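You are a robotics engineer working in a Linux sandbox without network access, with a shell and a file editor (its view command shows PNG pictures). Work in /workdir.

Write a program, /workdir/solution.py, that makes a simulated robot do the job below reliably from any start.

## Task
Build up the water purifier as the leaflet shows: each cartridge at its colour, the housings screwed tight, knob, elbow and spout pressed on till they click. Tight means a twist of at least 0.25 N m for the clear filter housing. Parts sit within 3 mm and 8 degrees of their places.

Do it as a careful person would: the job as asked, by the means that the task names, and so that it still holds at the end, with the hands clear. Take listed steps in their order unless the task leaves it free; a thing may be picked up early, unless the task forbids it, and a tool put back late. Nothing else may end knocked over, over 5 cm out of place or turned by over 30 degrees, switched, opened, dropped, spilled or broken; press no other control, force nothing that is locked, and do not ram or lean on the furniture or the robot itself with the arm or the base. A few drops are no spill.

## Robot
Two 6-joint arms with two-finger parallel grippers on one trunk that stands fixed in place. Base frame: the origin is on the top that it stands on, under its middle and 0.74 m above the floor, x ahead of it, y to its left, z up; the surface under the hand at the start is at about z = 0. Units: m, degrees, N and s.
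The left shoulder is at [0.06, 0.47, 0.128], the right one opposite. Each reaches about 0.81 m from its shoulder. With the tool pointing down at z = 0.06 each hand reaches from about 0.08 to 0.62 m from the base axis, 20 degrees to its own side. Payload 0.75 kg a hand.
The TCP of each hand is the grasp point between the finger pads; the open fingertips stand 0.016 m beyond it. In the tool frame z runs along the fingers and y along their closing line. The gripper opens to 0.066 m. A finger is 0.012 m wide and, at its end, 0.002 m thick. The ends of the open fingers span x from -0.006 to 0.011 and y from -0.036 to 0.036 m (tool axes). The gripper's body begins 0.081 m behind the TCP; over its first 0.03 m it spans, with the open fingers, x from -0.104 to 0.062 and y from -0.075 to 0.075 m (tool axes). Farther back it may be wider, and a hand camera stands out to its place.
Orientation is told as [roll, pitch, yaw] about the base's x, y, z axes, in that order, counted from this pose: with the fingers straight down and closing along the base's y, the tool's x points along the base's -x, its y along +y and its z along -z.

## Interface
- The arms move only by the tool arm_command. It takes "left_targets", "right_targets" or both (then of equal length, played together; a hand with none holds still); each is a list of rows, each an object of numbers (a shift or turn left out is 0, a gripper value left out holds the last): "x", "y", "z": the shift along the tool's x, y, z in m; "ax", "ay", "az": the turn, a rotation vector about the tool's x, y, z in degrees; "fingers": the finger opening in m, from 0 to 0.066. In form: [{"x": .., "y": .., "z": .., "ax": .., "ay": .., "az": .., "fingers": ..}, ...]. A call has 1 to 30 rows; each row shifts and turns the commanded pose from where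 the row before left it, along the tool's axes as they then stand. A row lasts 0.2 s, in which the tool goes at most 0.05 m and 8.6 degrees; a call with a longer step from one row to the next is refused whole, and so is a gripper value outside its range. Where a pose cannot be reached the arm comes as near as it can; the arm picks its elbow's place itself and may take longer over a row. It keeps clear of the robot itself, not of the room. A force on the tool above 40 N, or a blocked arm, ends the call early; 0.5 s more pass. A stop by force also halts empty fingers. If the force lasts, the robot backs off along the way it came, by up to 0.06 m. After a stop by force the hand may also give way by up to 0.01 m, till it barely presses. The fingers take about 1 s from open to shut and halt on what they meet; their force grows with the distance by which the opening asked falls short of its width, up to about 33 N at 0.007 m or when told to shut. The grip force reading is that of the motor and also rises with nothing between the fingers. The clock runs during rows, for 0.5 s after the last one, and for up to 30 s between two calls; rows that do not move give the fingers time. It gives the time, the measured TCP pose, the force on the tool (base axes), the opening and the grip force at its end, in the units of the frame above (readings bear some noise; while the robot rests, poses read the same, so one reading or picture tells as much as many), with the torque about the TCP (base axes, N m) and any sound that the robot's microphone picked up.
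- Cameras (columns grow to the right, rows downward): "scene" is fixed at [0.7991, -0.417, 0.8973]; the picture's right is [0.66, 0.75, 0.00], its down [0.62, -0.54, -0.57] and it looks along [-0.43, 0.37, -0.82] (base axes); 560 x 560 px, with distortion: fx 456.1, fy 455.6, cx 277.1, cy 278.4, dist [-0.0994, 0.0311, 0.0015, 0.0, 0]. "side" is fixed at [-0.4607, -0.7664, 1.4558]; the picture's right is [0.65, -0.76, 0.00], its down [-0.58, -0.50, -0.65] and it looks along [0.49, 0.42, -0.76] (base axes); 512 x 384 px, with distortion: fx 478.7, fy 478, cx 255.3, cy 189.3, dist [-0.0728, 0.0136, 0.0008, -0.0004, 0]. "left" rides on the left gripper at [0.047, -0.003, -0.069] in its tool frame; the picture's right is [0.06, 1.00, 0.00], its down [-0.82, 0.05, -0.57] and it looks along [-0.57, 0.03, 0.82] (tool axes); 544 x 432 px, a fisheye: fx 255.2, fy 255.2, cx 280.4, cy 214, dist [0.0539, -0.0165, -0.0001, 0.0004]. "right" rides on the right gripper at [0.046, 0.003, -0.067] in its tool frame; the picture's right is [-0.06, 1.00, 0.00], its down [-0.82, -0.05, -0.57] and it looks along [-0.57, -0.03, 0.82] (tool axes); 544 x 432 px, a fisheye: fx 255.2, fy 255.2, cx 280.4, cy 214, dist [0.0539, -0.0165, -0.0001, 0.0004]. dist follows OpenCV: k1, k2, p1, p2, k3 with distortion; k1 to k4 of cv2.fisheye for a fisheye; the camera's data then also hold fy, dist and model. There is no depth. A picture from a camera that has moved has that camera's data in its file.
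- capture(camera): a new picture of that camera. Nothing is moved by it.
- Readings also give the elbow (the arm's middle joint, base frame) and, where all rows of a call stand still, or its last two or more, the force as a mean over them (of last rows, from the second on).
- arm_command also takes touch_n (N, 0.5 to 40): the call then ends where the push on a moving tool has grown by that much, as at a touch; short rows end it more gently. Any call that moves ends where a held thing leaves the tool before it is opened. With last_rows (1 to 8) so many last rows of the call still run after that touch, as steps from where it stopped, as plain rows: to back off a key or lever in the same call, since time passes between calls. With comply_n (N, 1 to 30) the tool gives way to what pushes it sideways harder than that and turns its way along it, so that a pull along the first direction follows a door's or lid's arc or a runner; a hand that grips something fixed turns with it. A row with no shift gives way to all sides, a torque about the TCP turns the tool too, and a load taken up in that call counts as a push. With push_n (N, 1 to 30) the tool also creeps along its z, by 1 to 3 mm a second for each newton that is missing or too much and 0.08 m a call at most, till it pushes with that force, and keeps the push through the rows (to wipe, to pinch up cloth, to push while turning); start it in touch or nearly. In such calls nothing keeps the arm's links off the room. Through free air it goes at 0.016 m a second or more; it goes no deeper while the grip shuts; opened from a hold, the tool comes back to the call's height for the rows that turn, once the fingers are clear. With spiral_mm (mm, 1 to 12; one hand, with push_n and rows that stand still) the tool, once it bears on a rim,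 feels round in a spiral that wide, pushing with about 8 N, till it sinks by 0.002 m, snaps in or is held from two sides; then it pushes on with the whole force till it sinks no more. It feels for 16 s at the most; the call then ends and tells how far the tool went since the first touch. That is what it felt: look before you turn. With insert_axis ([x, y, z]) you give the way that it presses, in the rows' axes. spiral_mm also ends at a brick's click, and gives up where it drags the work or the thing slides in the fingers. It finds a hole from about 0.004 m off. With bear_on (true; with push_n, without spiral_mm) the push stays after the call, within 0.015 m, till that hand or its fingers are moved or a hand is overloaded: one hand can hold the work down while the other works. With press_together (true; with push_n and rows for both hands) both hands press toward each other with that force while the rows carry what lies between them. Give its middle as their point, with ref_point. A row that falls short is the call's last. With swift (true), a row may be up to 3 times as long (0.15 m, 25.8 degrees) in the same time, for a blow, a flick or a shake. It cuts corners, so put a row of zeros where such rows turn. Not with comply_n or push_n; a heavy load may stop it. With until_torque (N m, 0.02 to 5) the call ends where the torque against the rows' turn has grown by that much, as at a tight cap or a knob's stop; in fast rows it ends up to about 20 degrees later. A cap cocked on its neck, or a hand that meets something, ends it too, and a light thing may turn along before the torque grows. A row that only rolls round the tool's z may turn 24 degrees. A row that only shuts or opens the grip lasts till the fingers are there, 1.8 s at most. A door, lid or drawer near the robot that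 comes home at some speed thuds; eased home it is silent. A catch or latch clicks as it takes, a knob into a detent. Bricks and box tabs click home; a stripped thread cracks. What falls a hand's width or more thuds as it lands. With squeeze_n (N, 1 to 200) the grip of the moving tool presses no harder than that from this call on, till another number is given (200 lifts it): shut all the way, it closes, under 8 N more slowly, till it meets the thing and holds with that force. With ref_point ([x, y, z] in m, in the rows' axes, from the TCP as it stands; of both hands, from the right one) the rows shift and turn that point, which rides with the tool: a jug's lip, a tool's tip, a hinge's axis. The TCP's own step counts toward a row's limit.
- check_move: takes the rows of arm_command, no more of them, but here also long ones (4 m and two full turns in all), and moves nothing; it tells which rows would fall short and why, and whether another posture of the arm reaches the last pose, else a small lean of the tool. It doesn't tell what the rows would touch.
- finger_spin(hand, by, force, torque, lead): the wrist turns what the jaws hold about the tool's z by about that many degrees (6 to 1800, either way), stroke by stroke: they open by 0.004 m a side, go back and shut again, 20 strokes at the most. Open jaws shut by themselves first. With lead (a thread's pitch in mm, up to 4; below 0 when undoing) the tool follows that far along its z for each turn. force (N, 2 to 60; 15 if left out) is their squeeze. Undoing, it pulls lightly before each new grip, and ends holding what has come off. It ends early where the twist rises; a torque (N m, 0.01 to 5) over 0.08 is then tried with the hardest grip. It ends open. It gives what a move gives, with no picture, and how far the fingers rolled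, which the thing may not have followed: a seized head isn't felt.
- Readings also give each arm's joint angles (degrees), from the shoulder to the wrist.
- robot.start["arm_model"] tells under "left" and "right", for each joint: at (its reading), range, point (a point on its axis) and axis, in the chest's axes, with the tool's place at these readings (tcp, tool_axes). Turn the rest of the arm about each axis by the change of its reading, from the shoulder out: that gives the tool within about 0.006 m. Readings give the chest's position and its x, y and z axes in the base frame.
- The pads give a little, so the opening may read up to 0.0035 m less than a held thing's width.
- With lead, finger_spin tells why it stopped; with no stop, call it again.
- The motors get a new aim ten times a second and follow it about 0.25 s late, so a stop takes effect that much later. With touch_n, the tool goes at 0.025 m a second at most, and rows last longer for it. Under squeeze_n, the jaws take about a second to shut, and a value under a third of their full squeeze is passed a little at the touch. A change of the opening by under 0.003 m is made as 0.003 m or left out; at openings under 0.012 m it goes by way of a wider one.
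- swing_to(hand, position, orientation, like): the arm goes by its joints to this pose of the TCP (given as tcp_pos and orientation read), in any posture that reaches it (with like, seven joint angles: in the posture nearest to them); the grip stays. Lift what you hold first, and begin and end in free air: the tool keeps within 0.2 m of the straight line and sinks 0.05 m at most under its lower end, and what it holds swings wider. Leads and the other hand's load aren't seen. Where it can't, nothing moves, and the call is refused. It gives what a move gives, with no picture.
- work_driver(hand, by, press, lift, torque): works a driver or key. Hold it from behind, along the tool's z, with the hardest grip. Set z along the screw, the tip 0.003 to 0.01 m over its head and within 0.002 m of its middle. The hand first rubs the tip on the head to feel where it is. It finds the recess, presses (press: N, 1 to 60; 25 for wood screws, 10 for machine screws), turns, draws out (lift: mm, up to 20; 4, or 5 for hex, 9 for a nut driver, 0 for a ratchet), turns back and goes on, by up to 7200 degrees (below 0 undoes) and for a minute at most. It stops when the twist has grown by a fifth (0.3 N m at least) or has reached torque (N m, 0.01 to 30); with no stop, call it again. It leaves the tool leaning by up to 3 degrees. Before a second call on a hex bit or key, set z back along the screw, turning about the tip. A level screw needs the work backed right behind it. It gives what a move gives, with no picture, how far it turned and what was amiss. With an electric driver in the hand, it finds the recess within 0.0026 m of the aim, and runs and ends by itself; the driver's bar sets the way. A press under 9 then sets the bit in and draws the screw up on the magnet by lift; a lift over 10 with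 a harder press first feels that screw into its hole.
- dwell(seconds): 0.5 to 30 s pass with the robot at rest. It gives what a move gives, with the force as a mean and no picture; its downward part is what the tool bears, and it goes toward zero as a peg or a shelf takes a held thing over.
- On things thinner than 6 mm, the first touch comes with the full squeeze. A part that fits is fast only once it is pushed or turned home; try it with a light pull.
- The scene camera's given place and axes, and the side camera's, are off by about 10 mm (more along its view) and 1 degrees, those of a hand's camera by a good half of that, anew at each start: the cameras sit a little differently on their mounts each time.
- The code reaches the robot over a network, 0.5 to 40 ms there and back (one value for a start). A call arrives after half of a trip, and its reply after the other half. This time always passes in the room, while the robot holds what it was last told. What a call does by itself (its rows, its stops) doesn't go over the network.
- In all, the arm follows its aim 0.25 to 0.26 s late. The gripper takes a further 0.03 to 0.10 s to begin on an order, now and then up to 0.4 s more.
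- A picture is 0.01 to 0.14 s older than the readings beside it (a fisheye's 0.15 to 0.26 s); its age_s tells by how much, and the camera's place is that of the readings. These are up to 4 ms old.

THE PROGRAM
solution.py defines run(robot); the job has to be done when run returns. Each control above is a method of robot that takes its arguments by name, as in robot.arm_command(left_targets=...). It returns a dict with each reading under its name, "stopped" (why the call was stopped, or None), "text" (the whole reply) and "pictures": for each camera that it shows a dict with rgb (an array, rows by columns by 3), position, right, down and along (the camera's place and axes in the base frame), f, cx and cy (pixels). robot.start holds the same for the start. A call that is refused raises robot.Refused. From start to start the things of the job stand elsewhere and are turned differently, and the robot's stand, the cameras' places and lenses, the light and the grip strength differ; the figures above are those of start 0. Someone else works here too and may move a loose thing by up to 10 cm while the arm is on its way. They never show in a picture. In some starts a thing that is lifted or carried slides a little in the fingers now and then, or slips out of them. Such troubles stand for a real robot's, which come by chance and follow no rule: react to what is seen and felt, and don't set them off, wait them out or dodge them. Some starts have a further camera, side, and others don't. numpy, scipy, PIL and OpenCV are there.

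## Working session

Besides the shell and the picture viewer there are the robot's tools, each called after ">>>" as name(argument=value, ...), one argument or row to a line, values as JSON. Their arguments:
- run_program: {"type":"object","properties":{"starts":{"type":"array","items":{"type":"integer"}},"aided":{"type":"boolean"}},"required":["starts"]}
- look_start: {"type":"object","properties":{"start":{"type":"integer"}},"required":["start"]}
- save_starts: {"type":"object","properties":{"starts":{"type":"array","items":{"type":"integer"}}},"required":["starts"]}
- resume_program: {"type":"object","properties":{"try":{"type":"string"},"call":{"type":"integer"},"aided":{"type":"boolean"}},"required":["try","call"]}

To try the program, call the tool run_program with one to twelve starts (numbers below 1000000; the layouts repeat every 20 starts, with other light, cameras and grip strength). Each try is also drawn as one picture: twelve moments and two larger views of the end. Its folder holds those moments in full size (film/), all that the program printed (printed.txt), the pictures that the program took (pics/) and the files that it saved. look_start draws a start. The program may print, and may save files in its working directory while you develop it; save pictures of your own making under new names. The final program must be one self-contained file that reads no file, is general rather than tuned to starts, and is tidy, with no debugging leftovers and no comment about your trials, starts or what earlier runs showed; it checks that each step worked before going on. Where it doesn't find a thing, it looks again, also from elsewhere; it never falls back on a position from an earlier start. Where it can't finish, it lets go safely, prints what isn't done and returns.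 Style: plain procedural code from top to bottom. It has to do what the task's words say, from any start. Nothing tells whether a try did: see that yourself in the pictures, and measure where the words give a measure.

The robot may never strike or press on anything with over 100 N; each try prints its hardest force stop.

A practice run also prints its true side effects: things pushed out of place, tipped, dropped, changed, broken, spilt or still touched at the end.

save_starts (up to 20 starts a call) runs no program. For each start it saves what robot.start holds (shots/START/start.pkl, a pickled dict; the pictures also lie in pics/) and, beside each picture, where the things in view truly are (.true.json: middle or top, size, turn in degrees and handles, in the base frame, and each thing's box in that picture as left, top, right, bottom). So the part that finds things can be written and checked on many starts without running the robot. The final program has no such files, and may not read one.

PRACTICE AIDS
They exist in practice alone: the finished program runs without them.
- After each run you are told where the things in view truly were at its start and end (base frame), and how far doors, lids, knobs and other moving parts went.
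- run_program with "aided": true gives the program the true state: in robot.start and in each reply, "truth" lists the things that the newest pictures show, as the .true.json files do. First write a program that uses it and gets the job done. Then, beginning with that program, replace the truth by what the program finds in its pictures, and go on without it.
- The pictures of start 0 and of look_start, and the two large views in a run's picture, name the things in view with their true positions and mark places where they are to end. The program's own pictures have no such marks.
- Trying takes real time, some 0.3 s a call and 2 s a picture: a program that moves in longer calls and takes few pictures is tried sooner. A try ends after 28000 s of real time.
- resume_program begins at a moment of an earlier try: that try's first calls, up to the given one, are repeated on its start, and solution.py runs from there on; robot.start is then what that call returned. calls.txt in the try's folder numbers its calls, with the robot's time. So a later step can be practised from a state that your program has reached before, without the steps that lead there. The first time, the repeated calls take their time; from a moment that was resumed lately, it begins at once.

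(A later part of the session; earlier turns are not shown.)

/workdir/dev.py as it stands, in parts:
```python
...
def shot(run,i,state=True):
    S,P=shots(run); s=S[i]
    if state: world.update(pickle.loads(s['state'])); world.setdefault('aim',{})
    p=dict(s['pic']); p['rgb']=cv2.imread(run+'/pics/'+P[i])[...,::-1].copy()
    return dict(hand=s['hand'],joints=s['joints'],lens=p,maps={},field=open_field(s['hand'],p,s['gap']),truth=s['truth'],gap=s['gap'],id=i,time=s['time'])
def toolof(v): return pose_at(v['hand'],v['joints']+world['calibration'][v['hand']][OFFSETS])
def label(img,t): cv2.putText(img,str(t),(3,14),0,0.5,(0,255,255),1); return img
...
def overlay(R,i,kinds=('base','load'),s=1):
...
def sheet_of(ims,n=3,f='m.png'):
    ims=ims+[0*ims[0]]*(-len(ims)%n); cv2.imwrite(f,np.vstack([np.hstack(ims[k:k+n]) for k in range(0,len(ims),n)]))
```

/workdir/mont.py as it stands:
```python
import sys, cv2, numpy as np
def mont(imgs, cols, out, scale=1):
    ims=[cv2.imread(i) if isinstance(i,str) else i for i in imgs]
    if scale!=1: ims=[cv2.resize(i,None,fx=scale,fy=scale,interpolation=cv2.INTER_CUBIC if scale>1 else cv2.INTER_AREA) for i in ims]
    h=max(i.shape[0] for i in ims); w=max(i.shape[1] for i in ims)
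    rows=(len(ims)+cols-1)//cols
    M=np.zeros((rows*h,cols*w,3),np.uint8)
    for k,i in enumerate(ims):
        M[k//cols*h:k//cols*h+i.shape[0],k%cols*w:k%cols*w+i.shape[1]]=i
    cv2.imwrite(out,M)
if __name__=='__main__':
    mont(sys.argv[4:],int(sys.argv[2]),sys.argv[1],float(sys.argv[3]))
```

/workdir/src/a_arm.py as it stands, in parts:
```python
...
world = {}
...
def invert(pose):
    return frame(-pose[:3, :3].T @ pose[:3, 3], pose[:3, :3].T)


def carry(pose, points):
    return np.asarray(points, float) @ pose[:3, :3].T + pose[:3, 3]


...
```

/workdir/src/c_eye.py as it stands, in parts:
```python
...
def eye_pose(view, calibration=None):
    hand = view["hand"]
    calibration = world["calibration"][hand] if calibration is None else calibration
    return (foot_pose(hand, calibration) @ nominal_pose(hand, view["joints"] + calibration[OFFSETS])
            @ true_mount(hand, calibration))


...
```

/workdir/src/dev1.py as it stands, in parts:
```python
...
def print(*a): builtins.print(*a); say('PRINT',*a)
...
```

```bash
cd /workdir && ls runs | tail -12; for s in 64; do echo "#### $s"; awk '/===== knob/{p=1} p' runs/031_start$s/out.txt | cut -c1-210 | head -130; done
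```

```text
027_start45
028_start45
029_start45
030_start45
031_start60
031_start61
031_start62
031_start63
031_start64
031_start66
031_start67
031_start68
#### 64
1227.0 ===== knob cpu 140 calls 758 pics 144
1238.2  examine #144 True knob [ 299.6 -375.9   11.6] y-0 t1 | err [-1.4 -0.3 -2.4] y74.0 t0 share 1.00  
1238.2  plan right cost 1.5 final True tilts 14 15 point [ 0.  0. 14.]
1248.5  picked #146 ('knob', 0.94, 30) knob [ 299.8 -376.5   46. ] y135 t2 | err [-2.2 -0.8 -2. ] y74.0 t0 g 0.0274
1254.2   load #147 [(1.0, 20), (1.0, 20), (0.61, 14)] d [-0.8  0.3  1. ] [ 0.1 -0.3  0. ]
1254.2   base #147 (0.73, 53) 73 d [-0.6 -0.  -0.5] -0.1
1260.5   load #148 [(0.95, 19), (1.0, 19), (0.61, 14)] d [-0.9 -0.   1.6] [0.  0.8 0. ]
1260.5   base #148 (0.62, 40) 65 d [-0.5  0.3 -0.5] 0.0
1264.7   load #149 [(1.0, 19), (0.9, 18), (0.57, 13)] d [ 0.4 -0.  -0.8] [0.1 0.  0. ]
1264.7   base #149 (0.7, 45) 64 d [-0.7  0.2 -0.5] -0.1
1264.7  lined up onbase [ -0.6 -44.4  61.6] t0.4 | true [ -1.5 -44.1  64. ] y74 t1 z[0.054, 0.074]
1267.8  lowered onbase [  0.8 -43.9  45.9] t0.4 | true [ -0.5 -43.   48. ] y74 t1 z[0.038, 0.058] F[2.3, -0.1, 4.0] T[-0.28, 0.11, 0.07] g0.0274
1269.1   bear 7 [ 1.5 -0.9 -1.5] F[-2.2, 0.9, 3.5] T[0.32, -0.16, -0.16] g0.0274 [0.035, 0.054]
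1272.7  released onbase [  0.7 -44.6  42.4] t1.1 | true [  0.5 -43.   45. ] y75 t0 z[0.035, 0.054]
1273.9   base #150 (0.7, 50) 71 d [-0.3  0.3 -0.8] 0.0
1273.9  placed ('knob', 0.97, 31) onbase [  0.  -44.   44.5] t0.0 | true [  0.5 -43.   45. ] y75 t0 z[0.035, 0.054]
1280.1   bear 7 [-0.3  0.3  1.3] F[-0.6, -2.1, 8.1] T[0.25, -0.07, -0.01] g0.007 [0.035, 0.054]
1281.4   bear 13 [-0.6  0.5  1.1] F[3.5, 6.8, 18.1] T[-0.08, 0.13, -0.03] g0.007 [0.035, 0.054]
1282.5   bear 18 [-0.8  0.6  1. ] F[0.4, 3.5, 20.4] T[0.05, -0.1, 0.03] g0.007 [0.035, 0.054]
1283.6   ! arm_command  snap
1283.6   bear 24 [-1.1  0.9  0.5] F[5.0, 10.9, 29.2] T[-0.13, 0.24, 0.05] g0.0067 [0.034, 0.053]
1286.2  pushed onbase [  0.  -44.   43.5] t0.0 | true [ -0.5 -44.   44. ] y75 t0 z[0.034, 0.053]
1287.3   base #151 (0.75, 40) 53 d [-0.8  0.1 -1. ] 0.1
1287.3  CONFIRMED ('knob', 1.0, 23) onbase [  0.  -44.   43.5] t0.0 | true [ -0.5 -44.   44. ] y75 t0 z[0.034, 0.053]
1287.3 ===== elbow cpu 142 calls 804 pics 152
1299.3  examine #152 True elbow [ 379.8 -290.9   11.8] y33 t91 | err [-0.2 -0.3 -0.2] y39.0 t90 share 0.88  
1299.3  plan right cost 8.9 final False tilts 31 60 point [  0. -12.  27.]
1317.0  picked #154 ('elbow', 0.76, 39) elbow [ 381.1 -291.1   38.1] y33 t91 | err [ 0.1 -0.5 -0.9] y42.0 t90 g 0.0398
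1324.4   load #155 [(0.71, 30), (0.47, 19), (0.11, 4)] d [ 0.1  0.5 -0.8] [ 0.5 -0.3 -0.6]
1324.4   base #155 (0.78, 69) 88 d [ 0.8 -0.1  0.9] -0.2
1328.2   load #156 [(0.75, 27), (0.68, 25), (0.35, 14)] d [ 0.2 -0.   0.2] [ 0.1 -2.3 -0.1]
1328.2   base #156 (0.86, 51) 59 d [0.1 0.9 0.8] -0.5
1332.2  lined up onbase [105.4 -55.8  70.6] t0.2 | true [106.  -55.3  70. ] y-31 t2 z[0.051, 0.088]
1334.9  lowered onbase [105.8 -55.7  53.5] t0.5 | true [106.  -54.3  53. ] y-31 t1 z[0.034, 0.071] F[0.7, -0.7, 2.6] T[0.06, 0.21, 0.15] g0.0398
1338.2  released onbase [105.8 -55.7  53.5] t0.5 | true [106.  -54.3  48. ] y-31 t0 z[0.03, 0.066]
1344.8  examine #157 True elbow [353.8 -59.9  48.5] y-35 t1 | err [-1.2 -3.3  0.5] y-33.0 t0 share 0.97  
1344.8  plan right cost 1.2 final True tilts 15 15 point [ 0.  0. 27.]
1359.1  picked #159 ('elbow', 0.93, 38) elbow [352.4 -61.   80.2] y-34 t1 | err [-1.6 -3.3  0.2] y-32.0 t1 g 0.0166
1364.2   load #160 [(1.0, 20), (1.0, 19), (0.26, 6)] d [-0.4 -0.  -0.2] [-0.2  0.1 -0.4]
1364.2   base #160 (0.81, 13) 16 d [ 0.7 -0.4 -0.3] 0.1
1369.0   load #161 [(0.91, 10), (0.38, 6), (0.17, 4)] d [-0.   0.   0.2] [-0.   0.  -0.2]
1369.0   base #161 (0.9, 9) 10 d [0.6 0.7 0.1] 0.5
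1371.1  lined up onbase [-111.   -57.5   66.5] t0.2 | true [-111.2  -53.9   66. ] y1 t2 z[0.048, 0.085]
1376.3   load #162 [(0.95, 18), (0.89, 17), (0.14, 3)] d [-0.4 -0.1 -0.3] [-0.1  0.2 -0.3]
1376.3   base #162 (0.86, 12) 14 d [ 0.4 -0.4 -0.3] 0.2
1380.8   load #163 [(0.93, 14), (0.38, 5), (0.15, 3)] d [ 0.2  0.  -0.4] [ 0.1 -0.2  0.2]
1380.8   base #163 (1.0, 9) 9 d [0.5 0.5 0.1] 0.4
1382.8  lined up onbase [-111.3  -56.1   67.1] t0.1 | true [-112.2  -52.9   67. ] y0 t2 z[0.049, 0.086]
1387.9   load #164 [(0.79, 15), (0.7, 14), (0.23, 5)] d [-0.4  0.1 -0. ] [-0.1  0.2 -0.2]
1387.9   base #164 (0.81, 13) 16 d [ 0.4 -0.1 -0.4] 0.4
1394.2   load #165 [(0.6, 9), (0.29, 4), (0.21, 4)] d [0. 0. 0.] [0. 0. 0.]
1394.2   base #165 (0.7, 7) 10 d [0.6 0.3 0.1] 0.3
1395.4  lined up onbase [-111.   -60.    68.2] t0.1 | true [-111.   -57.9   70. ] y1 t7 z[0.049, 0.09]
1400.6   load #166 [(0.74, 14), (0.74, 14), (0.15, 3)] d [ 0.3  0.2 -0.8] [-0.  -0.8 -0.1]
1400.6   base #166 (0.88, 7) 8 d [ 0.3  0.2 -0.1] 0.4
1404.2   load #167 [(0.5, 8), (0.21, 3), (0.1, 2)] d [0. 0. 0.] [0. 0. 0.]
1404.2   base #167 (0.89, 8) 9 d [0.6 0.5 0.2] 0.2
1408.0  lined up onbase [-113.1  -56.6   68.2] t0.1 | true [-113.2  -54.    71. ] y1 t14 z[0.048, 0.093]
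1412.9   load #168 [(0.67, 12), (0.63, 12), (0.17, 4)] d [ 0.1  0.  -0.8] [-0.1 -0.1  0. ]
1412.9   base #168 (1.0, 12) 12 d [ 0.1  0.1 -0.2] 0.4
1417.3   load #169 [(0.67, 10), (0.18, 2), (0.11, 2)] d [-0.1  0.2 -0.8] [0.  0.3 0.1]
1417.3   base #169 (0.77, 10) 13 d [-0.1 -0.5  0.1] -0.3
1417.3  lined up onbase [-110.3  -57.8   67.4] t0.3 | true [-109.2  -54.8   70. ] y4 t19 z[0.046, 0.094]
1420.4 PRINT elbow: it does not go into its place
1432.0  released onbase [ 130.1 -405.2   24.7] t0.2 | true [ 117.  -428.2   12. ] y-26 t90 z[0.001, 0.023]
1438.0   base #170 (0.75, 87) 116 d [-0.5 -0.4 -0.8] 0.1
1438.0 seek base [250.5   0.9] -2.8 | true [251.   5.] -2
1447.7  examine #171 True elbow [ 349.  -430.2   12.1] y-19 t91 | err [-3.5  0.8  0.1] y-28.0 t90 share 0.96  
1447.7  plan right cost 9.8 final False tilts 32 60 point [  0. -12.  27.]
1461.9  picked #173 ('elbow', 0.88, 45) elbow [ 348.1 -429.8   39.9] y-22 t91 | err [-4.4 -1.7 -1.1] y-35.0 t90 g 0.0401
1470.8   load #174 [(0.74, 32), (0.86, 37), (0.24, 11)] d [1.3 0.1 3.5] [-0.5 -1.   1.4]
1470.8   base #174 (0.0, 0) 0.0 d [0. 0. 0.] 0.0
1475.3   load #175 [(0.91, 39), (0.88, 38), (0.18, 7)] d [-0.1  0.   0.8] [-0.3  0.4  0.8]
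1475.3   base #175 (0.0, 0) 0.0 d [0. 0. 0.] 0.0
1475.3  lined up onbase [118.7 -56.1  67.6] t1.0 | true [115.1 -57.   68. ] y26 t0 z[0.049, 0.086]
1480.5   load #176 [(0.88, 38), (0.88, 38), (0.09, 4)] d [ 0.2  0.1 -0.3] [-0.1  0.6  0.4]
1480.5   base #176 (0.0, 0) 0.0 d [0. 0. 0.] 0.0
1486.8   load #177 [(0.93, 40), (0.88, 38), (0.21, 8)] d [ 0.   0.  -0.1] [ 0.1 -0.   0.2]
1486.8   base #177 (0.0, 0) 0.0 d [0. 0. 0.] 0.0
1488.9  lined up onbase [120.6 -55.2  69.7] t0.2 | true [117. -56.  70.] y26 t2 z[0.051, 0.088]
1491.7  lowered onbase [119.6 -54.8  50.6] t0.6 | true [116. -55.  51.] y26 t1 z[0.032, 0.069] F[0.9, 1.5, 4.2] T[0.04, 0.24, 0.07] g0.0396
1495.0  released onbase [119.6 -54.8  50.6] t0.6 | true [116. -55.  48.] y24 t0 z[0.03, 0.066]
1501.7  examine #178 True elbow [365.9 -61.   47.7] y21 t0 | err [ 1.4 -3.  -0.3] y22.0 t0 share 0.91  
1501.7  plan right cost 1.3 final True tilts 15 15 point [ 0.  0. 27.]
1514.6  picked #180 ('elbow', 0.85, 34) elbow [366.1 -62.   75.2] y21 t1 | err [ 0.6 -3.   0.2] y21.0 t1 g 0.0166
1520.0   load #181 [(1.0, 19), (1.0, 20), (0.17, 4)] d [ 0.2  0.2 -0.4] [-0.  -0.2 -0.1]
1520.0   base #181 (0.93, 14) 15 d [ 0.7  0.2 -0.4] -0.2
1522.9   load #182 [(0.87, 13), (0.36, 5), (0.15, 3)] d [-0.1  0.1 -1.4] [-0.1 -1.5 -0. ]
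1522.9   base #182 (1.0, 9) 9 d [0.8 0.5 0.1] 0.4
1526.7  lined up onbase [-111.2  -58.3   65.9] t0.3 | true [-112.2  -54.9   64. ] y0 t0 z[0.046, 0.082]
1529.1  lowered onbase [-111.2  -57.6   51.3] t0.2 | true [-112.2  -53.9   49. ] y0 t0 z[0.031, 0.067] F[-0.4, -0.5, 8.4] T[-0.34, -0.02, 0.06] g0.0166
1530.4   bear 7 [-0.5 -0.3  2.1] F[0.9, 4.5, 10.3] T[0.27, -0.04, -0.04] g0.0166 [0.031, 0.067]
1533.8  released onbase [-111.3  -58.1   51.2] t0.1 | true [-113.1  -56.    49. ] y-3 t5 z[0.029, 0.069]
1535.0   base #183 (0.96, 22) 23 d [ 0.7 -1.6 -0.5] 0.4
1535.0  placed ('elbow', 0.88, 37) onbase [-112.   -57.5   49. ] t0.0 | true [-113.1  -56.    49. ] y-3 t5 z[0.029, 0.069]
1541.0   bear 7 [1.  0.6 2.1] F[0.3, -2.8, 7.3] T[0.28, -0.2, 0.05] g0.0053 [0.03, 0.068]
1542.1   bear 13 [1.5 1.3 1.8] F[0.8, 2.3, 15.3] T[-0.02, -0.05, 0.03] g0.0053 [0.03, 0.068]
1543.2   ! arm_command  snap
1543.2   bear 18 [2.2 2.3 0.7] F[1.8, 9.7, 18.4] T[-0.19, -0.18, 0.09] g0.0053 [0.029, 0.067]
1545.4  pushed onbase [-112.   -57.5   48. ] t0.0 | true [-113.2  -55.    48. ] y-3 t0 z[0.03, 0.066]
1546.5   base #184 (1.0, 4) 4 d [ 0.8 -0.  -0.2] 0.2
1546.5  CONFIRMED ('elbow', 0.91, 29) onbase [-112.   -57.5   48. ] t0.0 | true [-113.2  -55.    48. ] y-3 t0 z[0.03, 0.066]
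1546.5 ===== spout cpu 152 calls 995 pics 185
1554.9  examine #185 True spout [ 352.7 -257.4   76.1] y-91 t3 | err [-2.8 -0.3  0.1] y-90.0 t3 share 0.64  
1554.9  plan right cost 0.5 final True tilts 3 0 point [ 0.  0. 60.]
1567.5  picked #187 ('spout', 0.82, 23) spout [ 350.6 -258.   110.8] y-90 t3 | err [-4.9 -0.9 -0.2] y-90.0 t3 g 0.0077
1573.3   load #188 [(0.0, 0), (0.33, 2), (0.0, 0)] d [0. 0. 0.] [0. 0. 0.]
1573.3   base #188 (1.0, 2) 2 d [ 0.7 -0.  -0.2] 0.0
1579.6   load #189 [(0.33, 1), (0.29, 2), (0.5, 4)] d [0. 0. 0.] [0. 0. 0.]
1579.6   base #189 (1.0, 1) 1 d [0.3 0.1 0. ] 0.1
1583.4  lined up onbase [113.  -67.8 113.6] t0.2 | true [111.3 -65.2 108. ] y-2 t2 z[0.042, 0.175]
1588.4   load #190 [(0.5, 2), (0.4, 2), (0.38, 3)] d [0. 0. 0.] [0. 0. 0.]
1588.4   base #190 (1.0, 5) 5 d [ 0.6  0.3 -0.2] 0.2
1592.1   load #191 [(0.2, 1), (0.14, 1), (0.25, 2)] d [0. 0. 0.] [0. 0. 0.]
1592.1   base #191 (1.0, 2) 2 d [ 0.3 -0.  -0. ] 0.1
1593.3  lined up onbase [112.1 -66.3 112.4] t0.1 | true [110.3 -64.2 109. ] y-3 t0 z[0.044, 0.175]
1598.2   load #192 [(0.33, 2), (0.5, 3), (0.5, 4)] d [0. 0. 0.] [0. 0. 0.]
1598.2   base #192 (0.75, 3) 4 d [ 0.3  0.2 -0.2] 0.0
1601.9   load #193 [(0.33, 2), (0.5, 3), (0.56, 5)] d [0. 0. 0.] [0. 0. 0.]
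1601.9   base #193 (0.0, 0) 0.0 d [0. 0. 0.] 0.0
1601.9  lined up onbase [112.2 -70.5 111.4] t0.1 | true [110.4 -67.2 111. ] y-3 t5 z[0.043, 0.179]
1607.1   load #194 [(0.2, 1), (0.25, 2), (0.27, 3)] d [0. 0. 0.] [0. 0. 0.]
1607.1   base #194 (0.5, 2) 4 d [0. 0. 0.] 0.0
1610.0   load #195 [(0.0, 0), (0.12, 1), (0.08, 1)] d [0. 0. 0.] [0. 0. 0.]
1610.0   base #195 (0.0, 0) 0.0 d [0. 0. 0.] 0.0
1613.8  lined up onbase [110.9 -68.  111.3] t0.1 | true [108.3 -64.3 113. ] y-4 t9 z[0.044, 0.183]
1618.6   load #196 [(0.0, 0), (0.0, 0), (0.0, 0)] d [0. 0. 0.] [0. 0. 0.]
1618.6   base #196 (1.0, 2) 2 d [ 0.6 -0.  -0.2] 0.0
1625.1   load #197 [(0.0, 0), (0.0, 0), (0.0, 0)] d [0. 0. 0.] [0. 0. 0.]
1625.1   base #197 (0.0, 0) 0.0 d [0. 0. 0.] 0.0
```

```bash
cd /workdir && for s in 61 63; do echo "#### $s"; awk '/===== knob/{p=1} p' runs/031_start$s/out.txt | cut -c1-200 | head -90; done; cat off.py | head -60; free -m; nproc
```

```text
#### 61
1294.2 ===== knob cpu 137 calls 813 pics 144
1305.7  examine #144 True knob [ 256.4 -475.    11.9] y-0 t0 | err [-0.5  1.  -2.1] y-16.0 t0 share 0.88  
1305.7  plan right cost 1.6 final True tilts 15 15 point [ 0.  0. 14.]
1318.6  picked #146 ('knob', 0.91, 29) knob [ 257.2 -474.8   42.8] y180 t1 | err [-0.6  1.2 -1.2] y-16.0 t0 g 0.0275
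1324.8   load #147 [(1.0, 18), (0.95, 20), (0.9, 18)] d [0.1 0.1 1.6] [-0.1 -2.1 -0. ]
1324.8   base #147 (0.64, 54) 84 d [1.  0.3 0.1] -0.0
1328.4   load #148 [(0.95, 18), (0.95, 18), (0.7, 14)] d [-0.2 -0.   0.3] [-0.  -0.5 -0. ]
1328.4   base #148 (0.67, 54) 81 d [1.2 0.3 0.8] 0.2
1328.4  lined up onbase [  1.6 -43.9  62.5] t0.4 | true [  0.1 -45.1  65. ] y-62 t3 z[0.055, 0.076]
1331.3  lowered onbase [  1.9 -43.2  46.2] t0.1 | true [  0.1 -44.1  49. ] y-62 t3 z[0.039, 0.06] F[1.0, 1.3, 5.0] T[-0.33, 0.14, 0.19] g0.0275
1332.6   bear 7 [ 0.7  0.1 -2.6] F[0.8, 5.6, 6.7] T[-0.03, 0.28, -0.07] g0.0275 [0.036, 0.056]
1336.3  released onbase [  1.8 -43.3  42.7] t1.2 | true [  0.  -43.1  45. ] y-61 t0 z[0.035, 0.054]
1337.5   base #149 (0.58, 52) 90 d [1.4 0.5 0.4] 0.3
1337.5  placed ('knob', 0.94, 30) onbase [ -0.  -44.   44.5] t0.0 | true [  0.  -43.1  45. ] y-61 t0 z[0.035, 0.054]
1344.6   bear 7 [-0.5 -1.1  1.2] F[-0.6, -1.6, 6.8] T[0.39, -0.01, -0.05] g0.007 [0.035, 0.054]
1345.9   bear 13 [-1.1 -1.7  1. ] F[-1.8, -2.6, 17.0] T[0.04, 0.0, 0.01] g0.007 [0.035, 0.054]
1347.0   ! arm_command  snap
1347.0   bear 18 [-1.5 -1.8  0.2] F[-1.0, -1.8, 22.0] T[0.14, 0.15, -0.01] g0.007 [0.034, 0.053]
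1349.2  pushed onbase [ -0.  -44.   43.5] t0.0 | true [  0.1 -44.1  44. ] y-62 t0 z[0.034, 0.053]
1350.4   base #150 (0.53, 34) 64 d [0. 0. 0.] 0.0
1350.4  CONFIRMED ('knob', 1.0, 26) onbase [ -0.  -44.   43.5] t0.0 | true [  0.1 -44.1  44. ] y-62 t0 z[0.034, 0.053]
1350.4 ===== elbow cpu 138 calls 853 pics 151
1359.7  examine #151 True elbow [ 342.5 -429.6   12.2] y30 t91 | err [0.7 1.5 0.2] y38.0 t90 share 0.99  
1359.7  plan right cost 8.8 final False tilts 31 60 point [  0. -12.  27.]
1373.2  picked #153 ('elbow', 0.8, 41) elbow [ 344.1 -429.9   41.9] y27 t91 | err [ 0.3  1.2 -0.1] y35.0 t90 g 0.0398
1380.4   load #154 [(0.84, 37), (0.82, 36), (0.16, 7)] d [-0.4  0.3  0.2] [ 0.3 -0.3 -0.4]
1380.4   base #154 (0.0, 0) 0.0 d [0. 0. 0.] 0.0
1383.4   load #155 [(0.73, 32), (0.45, 20), (0.14, 5)] d [0.  0.1 0.1] [ 0.1 -0.4 -0.1]
1383.4   base #155 (0.0, 0) 0.0 d [0. 0. 0.] 0.0
1383.4  lined up onbase [-118.9  -55.5   69.2] t0.6 | true [-119.6  -53.5   69. ] y-31 t0 z[0.051, 0.087]
1386.3  lowered onbase [-118.3  -55.9   50.7] t0.4 | true [-118.6  -53.4   50. ] y-31 t0 z[0.032, 0.068] F[-0.5, -1.4, 4.0] T[0.06, 0.16, 0.28] g0.0398
1390.0  released onbase [-118.3  -55.9   50.7] t0.4 | true [-119.6  -53.5   49. ] y-34 t6 z[0.029, 0.069]
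1404.6  examine #156 True elbow [124.1 -44.5  49.3] y-38 t4 | err [-0.8 -0.5  0.3] y-38.0 t6 share 0.98  
1404.6  plan right cost 1.8 final True tilts 19 15 point [ 0.  0. 27.]
1423.6  picked #158 ('elbow', 0.9, 37) elbow [123.6 -44.9  82.9] y-39 t4 | err [-0.3 -0.8 -0.1] y-39.0 t6 g 0.0165
1426.2   load #159 [(0.94, 15), (0.94, 15), (0.33, 6)] d [-0.6  0.2  0.1] [ 0.1 -0.3 -0. ]
1426.2   base #159 (0.9, 55) 61 d [1.4 0.9 0.4] 0.7
1429.9   load #160 [(0.75, 12), (0.38, 5), (0.26, 5)] d [-0.4  0.1  0.4] [0.1 0.2 0. ]
1429.9   base #160 (0.92, 33) 36 d [0.4 0.4 0.5] 0.0
1431.1  lined up onbase [-111.5  -57.4   66.3] t0.2 | true [-111.4  -54.9   66. ] y0 t2 z[0.048, 0.085]
1437.4   load #161 [(0.94, 15), (0.94, 15), (0.42, 10)] d [-1.1 -0.   0.1] [0.  0.8 0. ]
1437.4   base #161 (0.95, 60) 63 d [0.1 0.1 0.3] 0.0
1442.9   load #162 [(0.69, 11), (0.69, 11), (0.26, 5)] d [ 0.1 -0.1  0. ] [-0. -0.  0.]
1442.9   base #162 (0.91, 40) 44 d [0.4 0.3 0.5] -0.0
1444.9  lined up onbase [-113.5  -55.2   67.4] t0.3 | true [-113.4  -55.    70. ] y-1 t6 z[0.05, 0.09]
1447.7  lowered onbase [-113.1  -54.1   51.4] t0.4 | true [-112.5  -54.    54. ] y-2 t6 z[0.034, 0.074] F[0.2, 0.2, 3.8] T[-0.2, -0.06, 0.04] g0.0165
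1449.0   bear 7 [ 0.9 -2.2 -1.1] F[0.8, 1.6, 2.9] T[0.52, 0.06, -0.06] g0.0165 [0.031, 0.067]
1452.7  released onbase [-112.8  -56.9   48.4] t0.6 | true [-114.4  -56.1   49. ] y-6 t5 z[0.029, 0.069]
1453.9   base #163 (0.95, 60) 63 d [0.5 0.4 0.2] -0.1
1453.9  placed ('elbow', 0.71, 29) onbase [-112.   -57.5   49. ] t0.0 | true [-114.4  -56.1   49. ] y-6 t5 z[0.029, 0.069]
1463.0   bear 7 [ 0.8 -0.7  1.8] F[-0.2, -5.9, 7.1] T[0.36, 0.02, 0.01] g0.007 [0.029, 0.069]
1464.1   bear 13 [ 1.3 -0.9  0.9] F[2.2, 7.1, 19.2] T[-0.4, 0.16, -0.01] g0.007 [0.028, 0.068]
1465.2   ! arm_command  snap
1465.2   bear 18 [ 2.3 -0.4  0.3] F[1.0, -2.1, 20.4] T[0.12, -0.12, 0.0] g0.007 [0.03, 0.066]
1467.6  pushed onbase [-112.   -57.5   48. ] t0.0 | true [-113.4  -55.    48. ] y-6 t0 z[0.03, 0.066]
1468.8   base #164 (0.86, 37) 43 d [ 0.4 -0.2 -0.1] 0.0
1468.8  CONFIRMED ('elbow', 0.97, 38) onbase [-112.   -57.5   48. ] t0.0 | true [-113.4  -55.    48. ] y-6 t0 z[0.03, 0.066]
1468.8 ===== spout cpu 143 calls 937 pics 165
1476.5  examine #165 True spout [ 302.6 -303.3   74.9] y-91 t4 | err [-3.7 -0.2 -1.1] y-89.0 t3 share 0.56  
1476.5  plan right cost 0.4 final True tilts 4 0 point [ 0.  0. 60.]
1491.9  picked #167 ('spout', 0.76, 22) spout [ 302.1 -302.   108.5] y-90 t4 | err [-5.1  0.1 -1.5] y-88.0 t2 g 0.0077
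1498.2   load #168 [(0.33, 2), (0.25, 2), (0.12, 1)] d [0. 0. 0.] [0. 0. 0.]
1498.2   base #168 (0.89, 31) 35 d [ 1.1 -0.8 -0.2] -0.6
1504.4   load #169 [(0.12, 1), (0.12, 1), (0.25, 2)] d [0. 0. 0.] [0. 0. 0.]
1504.4   base #169 (0.77, 23) 30 d [ 0.8  1.  -0.3] 0.3
1510.3   load #170 [(0.33, 2), (0.12, 1), (0.12, 1)] d [0. 0. 0.] [0. 0. 0.]
1510.3   base #170 (0.72, 23) 32 d [ 1.1  0.3 -0.4] -0.1
1510.3  lined up onbase [113.6 -67.7 111.2] t0.1 | true [114.8 -65.1 112. ] y2 t1 z[0.046, 0.178]
1513.2  lowered onbase [112.6 -67.9  95.9] t0.2 | true [113.8 -65.2  97. ] y1 t1 z[0.031, 0.163] F[-0.1, -0.6, 6.8] T[0.0, 0.2, -0.03] g0.0077
1514.3   bear 7 [-0.6  0.8  2.4] F[-0.1, -0.8, 11.9] T[0.15, -0.27, 0.05] g0.0077 [0.031, 0.163]
1515.6   bear 13 [-2.   0.4  1.8] F[-1.9, -3.7, 14.9] T[0.08, -0.06, 0.02] g0.0077 [0.031, 0.162]
1516.7   ! arm_command  snap
1516.7   bear 18 [-3.1 -0.6 -0.9] F[2.4, 3.8, 19.5] T[-0.27, 0.28, 0.01] g0.0077 [0.03, 0.161]
1521.4  released onbase [111.6 -69.   92.7] t0.4 | true [111.9 -66.4  95. ] y1 t0 z[0.03, 0.161]
1522.6   base #171 (0.96, 68) 71 d [ 0.   0.2 -0.7] -0.2
1522.6  CONFIRMED ('spout', 0.5, 15) onbase [112.  -68.5  92.8] t0.0 | true [111.9 -66.4  95. ] y1 t0 z[0.03, 0.161]
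1524.9 PRINT The purifier is built up.
1524.9 END cpu 145 calls 978 pics 172
#### 63
1221.0 ===== knob cpu 131 calls 726 pics 138
1231.6  examine #138 True knob [ 297.1 -426.1   11. ] y-0 t0 | err [ 3.1 -0.3 -3. ] y29.0 t0 share 0.93  
1231.6  plan right cost 1.5 final True tilts 15 15 point [ 0.  0. 14.]
1242.0  picked #140 ('knob', 0.97, 31) knob [ 296.3 -425.7   40.2] y150 t0 | err [ 3.3  0.1 -2.8] y31.0 t0 g 0.0273
1248.2   load #141 [(1.0, 19), (0.78, 14), (0.47, 9)] d [-0.3 -0.2  0. ] [ 0.3 -1.3  0.1]
1248.2   base #141 (0.8, 64) 80 d [ 0.1  0.1 -1.3] 0.1
1252.1   load #142 [(1.0, 19), (0.74, 14), (0.4, 8)] d [ 0.1 -0.  -0.1] [ 0.3 -0.4  0.1]
1252.1   base #142 (0.74, 46) 62 d [-0.5  0.2 -0.8] 0.1
1254.2  lined up onbase [ -0.3 -44.1  60.6] t0.2 | true [ -0.9 -44.2  63. ] y15 t2 z[0.053, 0.073]
1256.8  lowered onbase [  1.  -44.4  43.8] t0.1 | true [  0.1 -44.1  46. ] y15 t2 z[0.036, 0.056] F[1.0, 1.2, 4.0] T[-0.27, 0.09, 0.13] g0.0273
1258.4   bear 7 [ 1.1 -0.8 -1.4] F[-2.2, 2.5, 6.3] T[0.32, -0.12, -0.14] g0.0273 [0.035, 0.055]
1262.1  released onbase [  0.6 -44.5  42.3] t1.1 | true [  0.1 -44.1  45. ] y16 t0 z[0.035, 0.054]
1263.3   base #143 (0.78, 62) 79 d [-0.3  0.1 -1.1] 0.0
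1263.3  placed ('knob', 1.0, 32) onbase [  0.  -44.   44.5] t0.0 | true [  0.1 -44.1  45. ] y16 t0 z[0.035, 0.054]
1270.5   bear 7 [ 0.4 -0.4  1.6] F[0.8, 1.4, 9.4] T[0.17, -0.04, 0.02] g0.0066 [0.035, 0.054]
1271.6   bear 13 [ 0.6 -0.8  1.4] F[-1.4, -3.0, 15.6] T[0.37, -0.24, 0.05] g0.0066 [0.035, 0.054]
1272.7   ! arm_command  snap
1272.7   bear 18 [ 0.9 -1.2  0.8] F[1.4, -0.4, 21.0] T[0.16, 0.08, 0.05] g0.0061 [0.034, 0.053]
1275.1  pushed onbase [  0.  -44.   43.5] t0.0 | true [  0.1 -44.1  44. ] y15 t0 z[0.034, 0.053]
1276.3   base #144 (0.71, 39) 55 d [-0.8  0.4 -0.8] 0.3
1276.3  CONFIRMED ('knob', 0.92, 24) onbase [  0.  -44.   43.5] t0.0 | true [  0.1 -44.1  44. ] y15 t0 z[0.034, 0.053]
1276.3 ===== elbow cpu 133 calls 767 pics 145
1285.1  examine #145 True elbow [ 375.2 -352.7   22.3] y-90 t0 | err [0.2 0.1 0.3] y-90.0 t0 share 0.85  
1285.1  plan right cost 0.9 final True tilts 15 15 point [ 0.  0. 27.]
1295.7  picked #147 ('elbow', 0.8, 33) elbow [ 375.3 -353.2   56.5] y-91 t0 | err [ 0.3  0.6 -0.5] y-91.0 t0 g 0.0165
1301.7   load #148 [(0.84, 16), (0.94, 17), (0.2, 5)] d [-0.8 -0.2  1.2] [-0.5 -1.  -0.2]
1301.7   base #148 (0.93, 28) 30 d [0.3 1.3 0. ] 0.2
1308.5   load #149 [(0.88, 14), (0.45, 5), (0.12, 2)] d [ 0.1 -0.1 -0.3] [ 0.1 -0.7  0. ]
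1308.5   base #149 (0.56, 5) 9 d [ 0.5  0.6 -0. ] -0.3
1310.6  lined up onbase [-111.9  -56.1   67.3] t0.1 | true [-112.5  -54.    68. ] y-2 t2 z[0.049, 0.086]
1313.3  lowered onbase [-111.8  -56.    49.2] t0.2 | true [-112.5  -54.    50. ] y-2 t1 z[0.031, 0.068] F[0.7, 1.5, 6.4] T[-0.32, -0.01, 0.01] g0.0165
1314.6   bear 7 [ 0.4 -0.8  0.4] F[-0.1, -0.3, 6.0] T[0.54, -0.08, -0.01] g0.0165 [0.031, 0.068]
1318.4  released onbase [-111.4  -57.1   49.4] t0.1 | true [-111.4  -55.9   49. ] y2 t5 z[0.029, 0.069]
1319.6   base #150 (0.88, 21) 24 d [ 0.7  1.6 -0.1] 0.1
1319.6  placed ('elbow', 0.9, 36) onbase [-112.   -57.5   49. ] t0.0 | true [-111.4  -55.9   49. ] y2 t5 z[0.029, 0.069]
1328.8   bear 7 [-1.   0.7  2.4] F[0.5, 2.2, 9.3] T[0.03, 0.07, 0.0] g0.0053 [0.03, 0.068]
1330.0   bear 13 [-1.4  1.   2.2] F[0.3, 5.2, 16.2] T[0.03, -0.08, 0.01] g0.0053 [0.03, 0.068]
1331.1   ! arm_command  snap
1331.1   bear 18 [-2.   2.2  0.9] F[1.6, 11.6, 20.1] T[-0.19, -0.05, 0.02] g0.0051 [0.03, 0.066]
1333.8  pushed onbase [-112.   -57.5   48. ] t0.0 | true [-111.4  -54.9   48. ] y2 t0 z[0.03, 0.066]
1335.0   base #151 (0.89, 16) 18 d [ 0.5  0.5 -0.4] 0.4
1335.0  CONFIRMED ('elbow', 0.97, 34) onbase [-112.   -57.5   48. ] t0.0 | true [-111.4  -54.9   48. ] y2 t0 z[0.03, 0.066]
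1335.0 ===== spout cpu 134 calls 811 pics 152
1343.6  examine #152 True spout [ 359.1 -258.1   75.1] y-91 t3 | err [ 0.1  0.7 -0.9] y-90.0 t3 share 0.61  
1343.6  plan right cost 0.4 final True tilts 3 0 point [ 0.  0. 60.]
1358.2  picked #154 ('spout', 0.66, 27) spout [ 359.7 -259.4  103.1] y-90 t3 | err [-0.2  0.4 -1.9] y-92.0 t2 g 0.0076
1364.2   load #155 [(0.38, 6), (0.35, 6), (0.42, 8)] d [0. 0. 0.] [0. 0. 0.]
1364.2   base #155 (0.85, 28) 33 d [ 0.7  0.  -0.4] 0.2
1370.7   load #156 [(0.23, 5), (0.28, 7), (0.28, 7)] d [0. 0. 0.] [0. 0. 0.]
1370.7   base #156 (0.93, 28) 30 d [ 0.2  0.4 -0.7] 0.2
1373.8  lined up onbase [112.7 -67.8 111.7] t0.1 | true [111.  -67.4 113. ] y-1 t1 z[0.047, 0.179]
1376.7  lowered onbase [112.4 -67.8  95.7] t0.3 | true [110.9 -66.4  97. ] y-2 t0 z[0.031, 0.162] F[0.1, 0.4, 6.6] T[-0.17, 0.21, -0.01] g0.0076
1377.8   bear 7 [-0.4 -0.6  2.7] F[-5.7, -9.0, 6.0] T[0.31, -0.35, 0.04] g0.0076 [0.031, 0.162]
1379.2   ! arm_command  snap
1379.2   bear 13 [-0.1 -0.3  1.8] F[4.0, 5.7, 16.8] T[-0.31, 0.06, 0.02] g0.0076 [0.03, 0.161]
1383.7  released onbase [112.6 -67.7  94.7] t0.1 | true [111.  -67.4  95. ] y-2 t0 z[0.03, 0.161]
1384.8   base #157 (0.96, 64) 67 d [ 0.3  0.4 -0.8] 0.2
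1384.8  CONFIRMED ('spout', 0.63, 26) onbase [112.  -68.5  92.8] t0.0 | true [111.  -67.4  95. ] y-2 t0 z[0.03, 0.161]
1387.2 PRINT The purifier is built up.
1387.2 END cpu 136 calls 847 pics 158
import pickle,sys,time,glob,numpy as np,cv2
np.set_printoptions(suppress=True,linewidth=200,precision=3)
from mont import mont
exec(''.join(open(f).read() for f in sorted(glob.glob('src/[a-z]_*.py'))))
LAY=pickle.load(open('layouts.pkl','rb'))
def load(run):
    S=pickle.load(open(run+'/shots.pkl','rb')); V=[]
    world.update(calibration={h:np.zeros(17) for h in HANDS},aim={},mount={},sightings=[],heard=[],things=[],fitted=[],held={},white={h:np.ones(3) for h in HANDS},casts={h:[np.ones(3)] for h in HANDS})
    for s in S:
        h=s['hand']; p=dict(s['pic']); p['rgb']=cv2.imdecode(p['rgb'],1); world['reply']=s['reply']
        if h not in world['mount']: world['mount'][h]=mount_of(h,p)
        v=view_of(h,p); v.update(tag=s['tag'],truth=s['truth'],reply=s['reply']); V.append(v)
    world['white']={h:colour_cast([v for v in V if v['hand']==h and v['tag']=='survey']) for h in HANDS}
    return V
def big(v,s=2,g=1): return cv2.resize(((v['lens']['rgb'][...,::-1]/255.)**g*255).astype(np.uint8),None,fx=s,fy=s,interpolation=cv2.INTER_CUBIC)
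def dots(img,uv,s,col=(0,255,0),r=1):
    for u,v in np.asarray(uv).reshape(-1,2):
        if abs(u)<3000 and abs(v)<3000: cv2.circle(img,(int(round((u+.5)*s-.5)),int(round((v+.5)*s-.5))),r,col,-1)
def crop(v,pt,half=60,s=4,marks=(),g=1):
    img=big(v,s,g)
    for k,m in enumerate(marks): dots(img,m,s,[(0,255,0),(0,0,255),(0,255,255)][k%3])
    u,w=project(v['lens'],eye_pose(v),np.array(pt,float))*s
    return cv2.getRectSubPix(img,(2*half*s,2*half*s),(float(int(u)),float(int(w))))
def calibrated(run):
    V=load(run); n=int(run.split('start')[1]); world['calibration'],world['stands'],world['white']=pickle.load(open('cal.pkl','rb'))[n]
    world['base']=world['stands'][0]
    for v in V: v['field']=open_field(v['hand'],v['lens'],v['reply'][v['hand']+'_finger_gap'])
    return V
def plane(v,pose,xr,yr,res,g=1,grid=10):
    xs,ys=np.arange(*xr,res),np.arange(*yr,res); G=np.stack(np.meshgrid(xs,ys),-1); P=carry(pose,np.concatenate([G,0*G[...,:1]],-1)*1e-3)
    uv=project(v['lens'],eye_pose(v),P).astype(np.float32); im=cv2.remap(((v['lens']['rgb'][...,::-1]/255.)**g*255).astype(np.uint8),uv[...,0],uv[...,1],cv2.INTER_CUBIC)
    if grid:
        for x in range(int(np.ceil(xr[0]/grid))*grid,xr[1],grid):
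            for y in range(int(np.ceil(yr[0]/grid))*grid,yr[1],grid):
                cv2.circle(im,(int((x-xr[0])/res),int((y-yr[0])/res)),2 if x==0 or y==0 else 1,(0,0,255) if x==0 or y==0 else (0,255,255) if x%(5*grid)==0 or y%(5*grid)==0 else (0,255,0),-1)
    return im
def cols(a,b): return np.column_stack([a,b,np.cross(a,b)]).astype(float)
def oldload(run):
    V=[]
    for tag,h,d,last in pickle.load(open(run+'/log.pkl','rb')):
        if h not in HANDS: continue
        p=d['pictures'][h]; world['reply']=last
        if h not in world['mount']: world['mount'][h]=mount_of(h,p)
        v=view_of(h,p); v.update(tag=tag,truth=d['truth'],reply=last); V.append(v)
    return V
def cal3():
    world.update(calibration={h:np.zeros(17) for h in HANDS},aim={},mount={},sightings=[],heard=[],things=[],fitted=[],held={},white={h:np.ones(3) for h in HANDS},casts={h:[np.ones(3)] for h in HANDS}); b=LAY[3][0]
    world['stands']=[flat_pose(*b['centre'][:2],b['yaw'])]
    for v in oldload('runs/005_start3'): sight_base(v)
    calibrate()
def gauge(n):
    b=LAY[n%20][0]; return frame([*(world['stands'][0][:2,3]-b['centre'][:2]),0])
               total        used        free      shared  buff/cache   available
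Mem:            3984         273        3790          13          88        3711
Swap:              0           0           0
2
```

```bash
cd /workdir && cat > t40.py <<'E'
exec(open('dev.py').read())
ims=[]
for R,ids in (('runs/031_start61',(159,160,161)),('runs/031_start64',(160,161,181))):
    for i in ids:
        im=overlay(R,i,s=2); ims.append(label(im[40:800,180:940].copy(),f'{R[-2:]}:{i}'))
        v=shot(R,i); T=toolof(v); e=eye_pose(v); B=invert(world['base']); print(R,i,v['hand'],carry(B,e[:3,3])*1e3,carry(B,T[:3,3])*1e3,v['joints'].round(0))
sheet_of([cv2.resize(i,None,fx=.8,fy=.8,interpolation=cv2.INTER_AREA) for i in ims],3)
E
python3 t40.py
```

```text
runs/031_start61 159 right [-111.615 -119.588  162.339] [-113.603  -44.921   99.185] [ 81.  11. 102.   1.  52.  -5.]
runs/031_start61 160 right [-109.745 -117.786  145.916] [-111.677  -42.725   83.229] [ 80.  12. 103.   2.  49.  -7.]
runs/031_start61 161 right [-110.987 -118.62   163.113] [-112.36   -43.694  100.248] [ 80.  11. 101.   1.  52.  -6.]
runs/031_start64 160 right [-115.536  -99.92   162.234] [-111.257  -40.379  107.115] [ 78.  10. 102.   6.  51. -10.]
runs/031_start64 161 right [-115.688 -101.944  137.924] [-111.03   -43.367   81.811] [ 78.  12. 104.   6.  48.  -9.]
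runs/031_start64 181 right [-116.313 -101.316  162.383] [-112.297  -42.157  106.834] [ 78.  10. 102.   6.  52. -10.]
```

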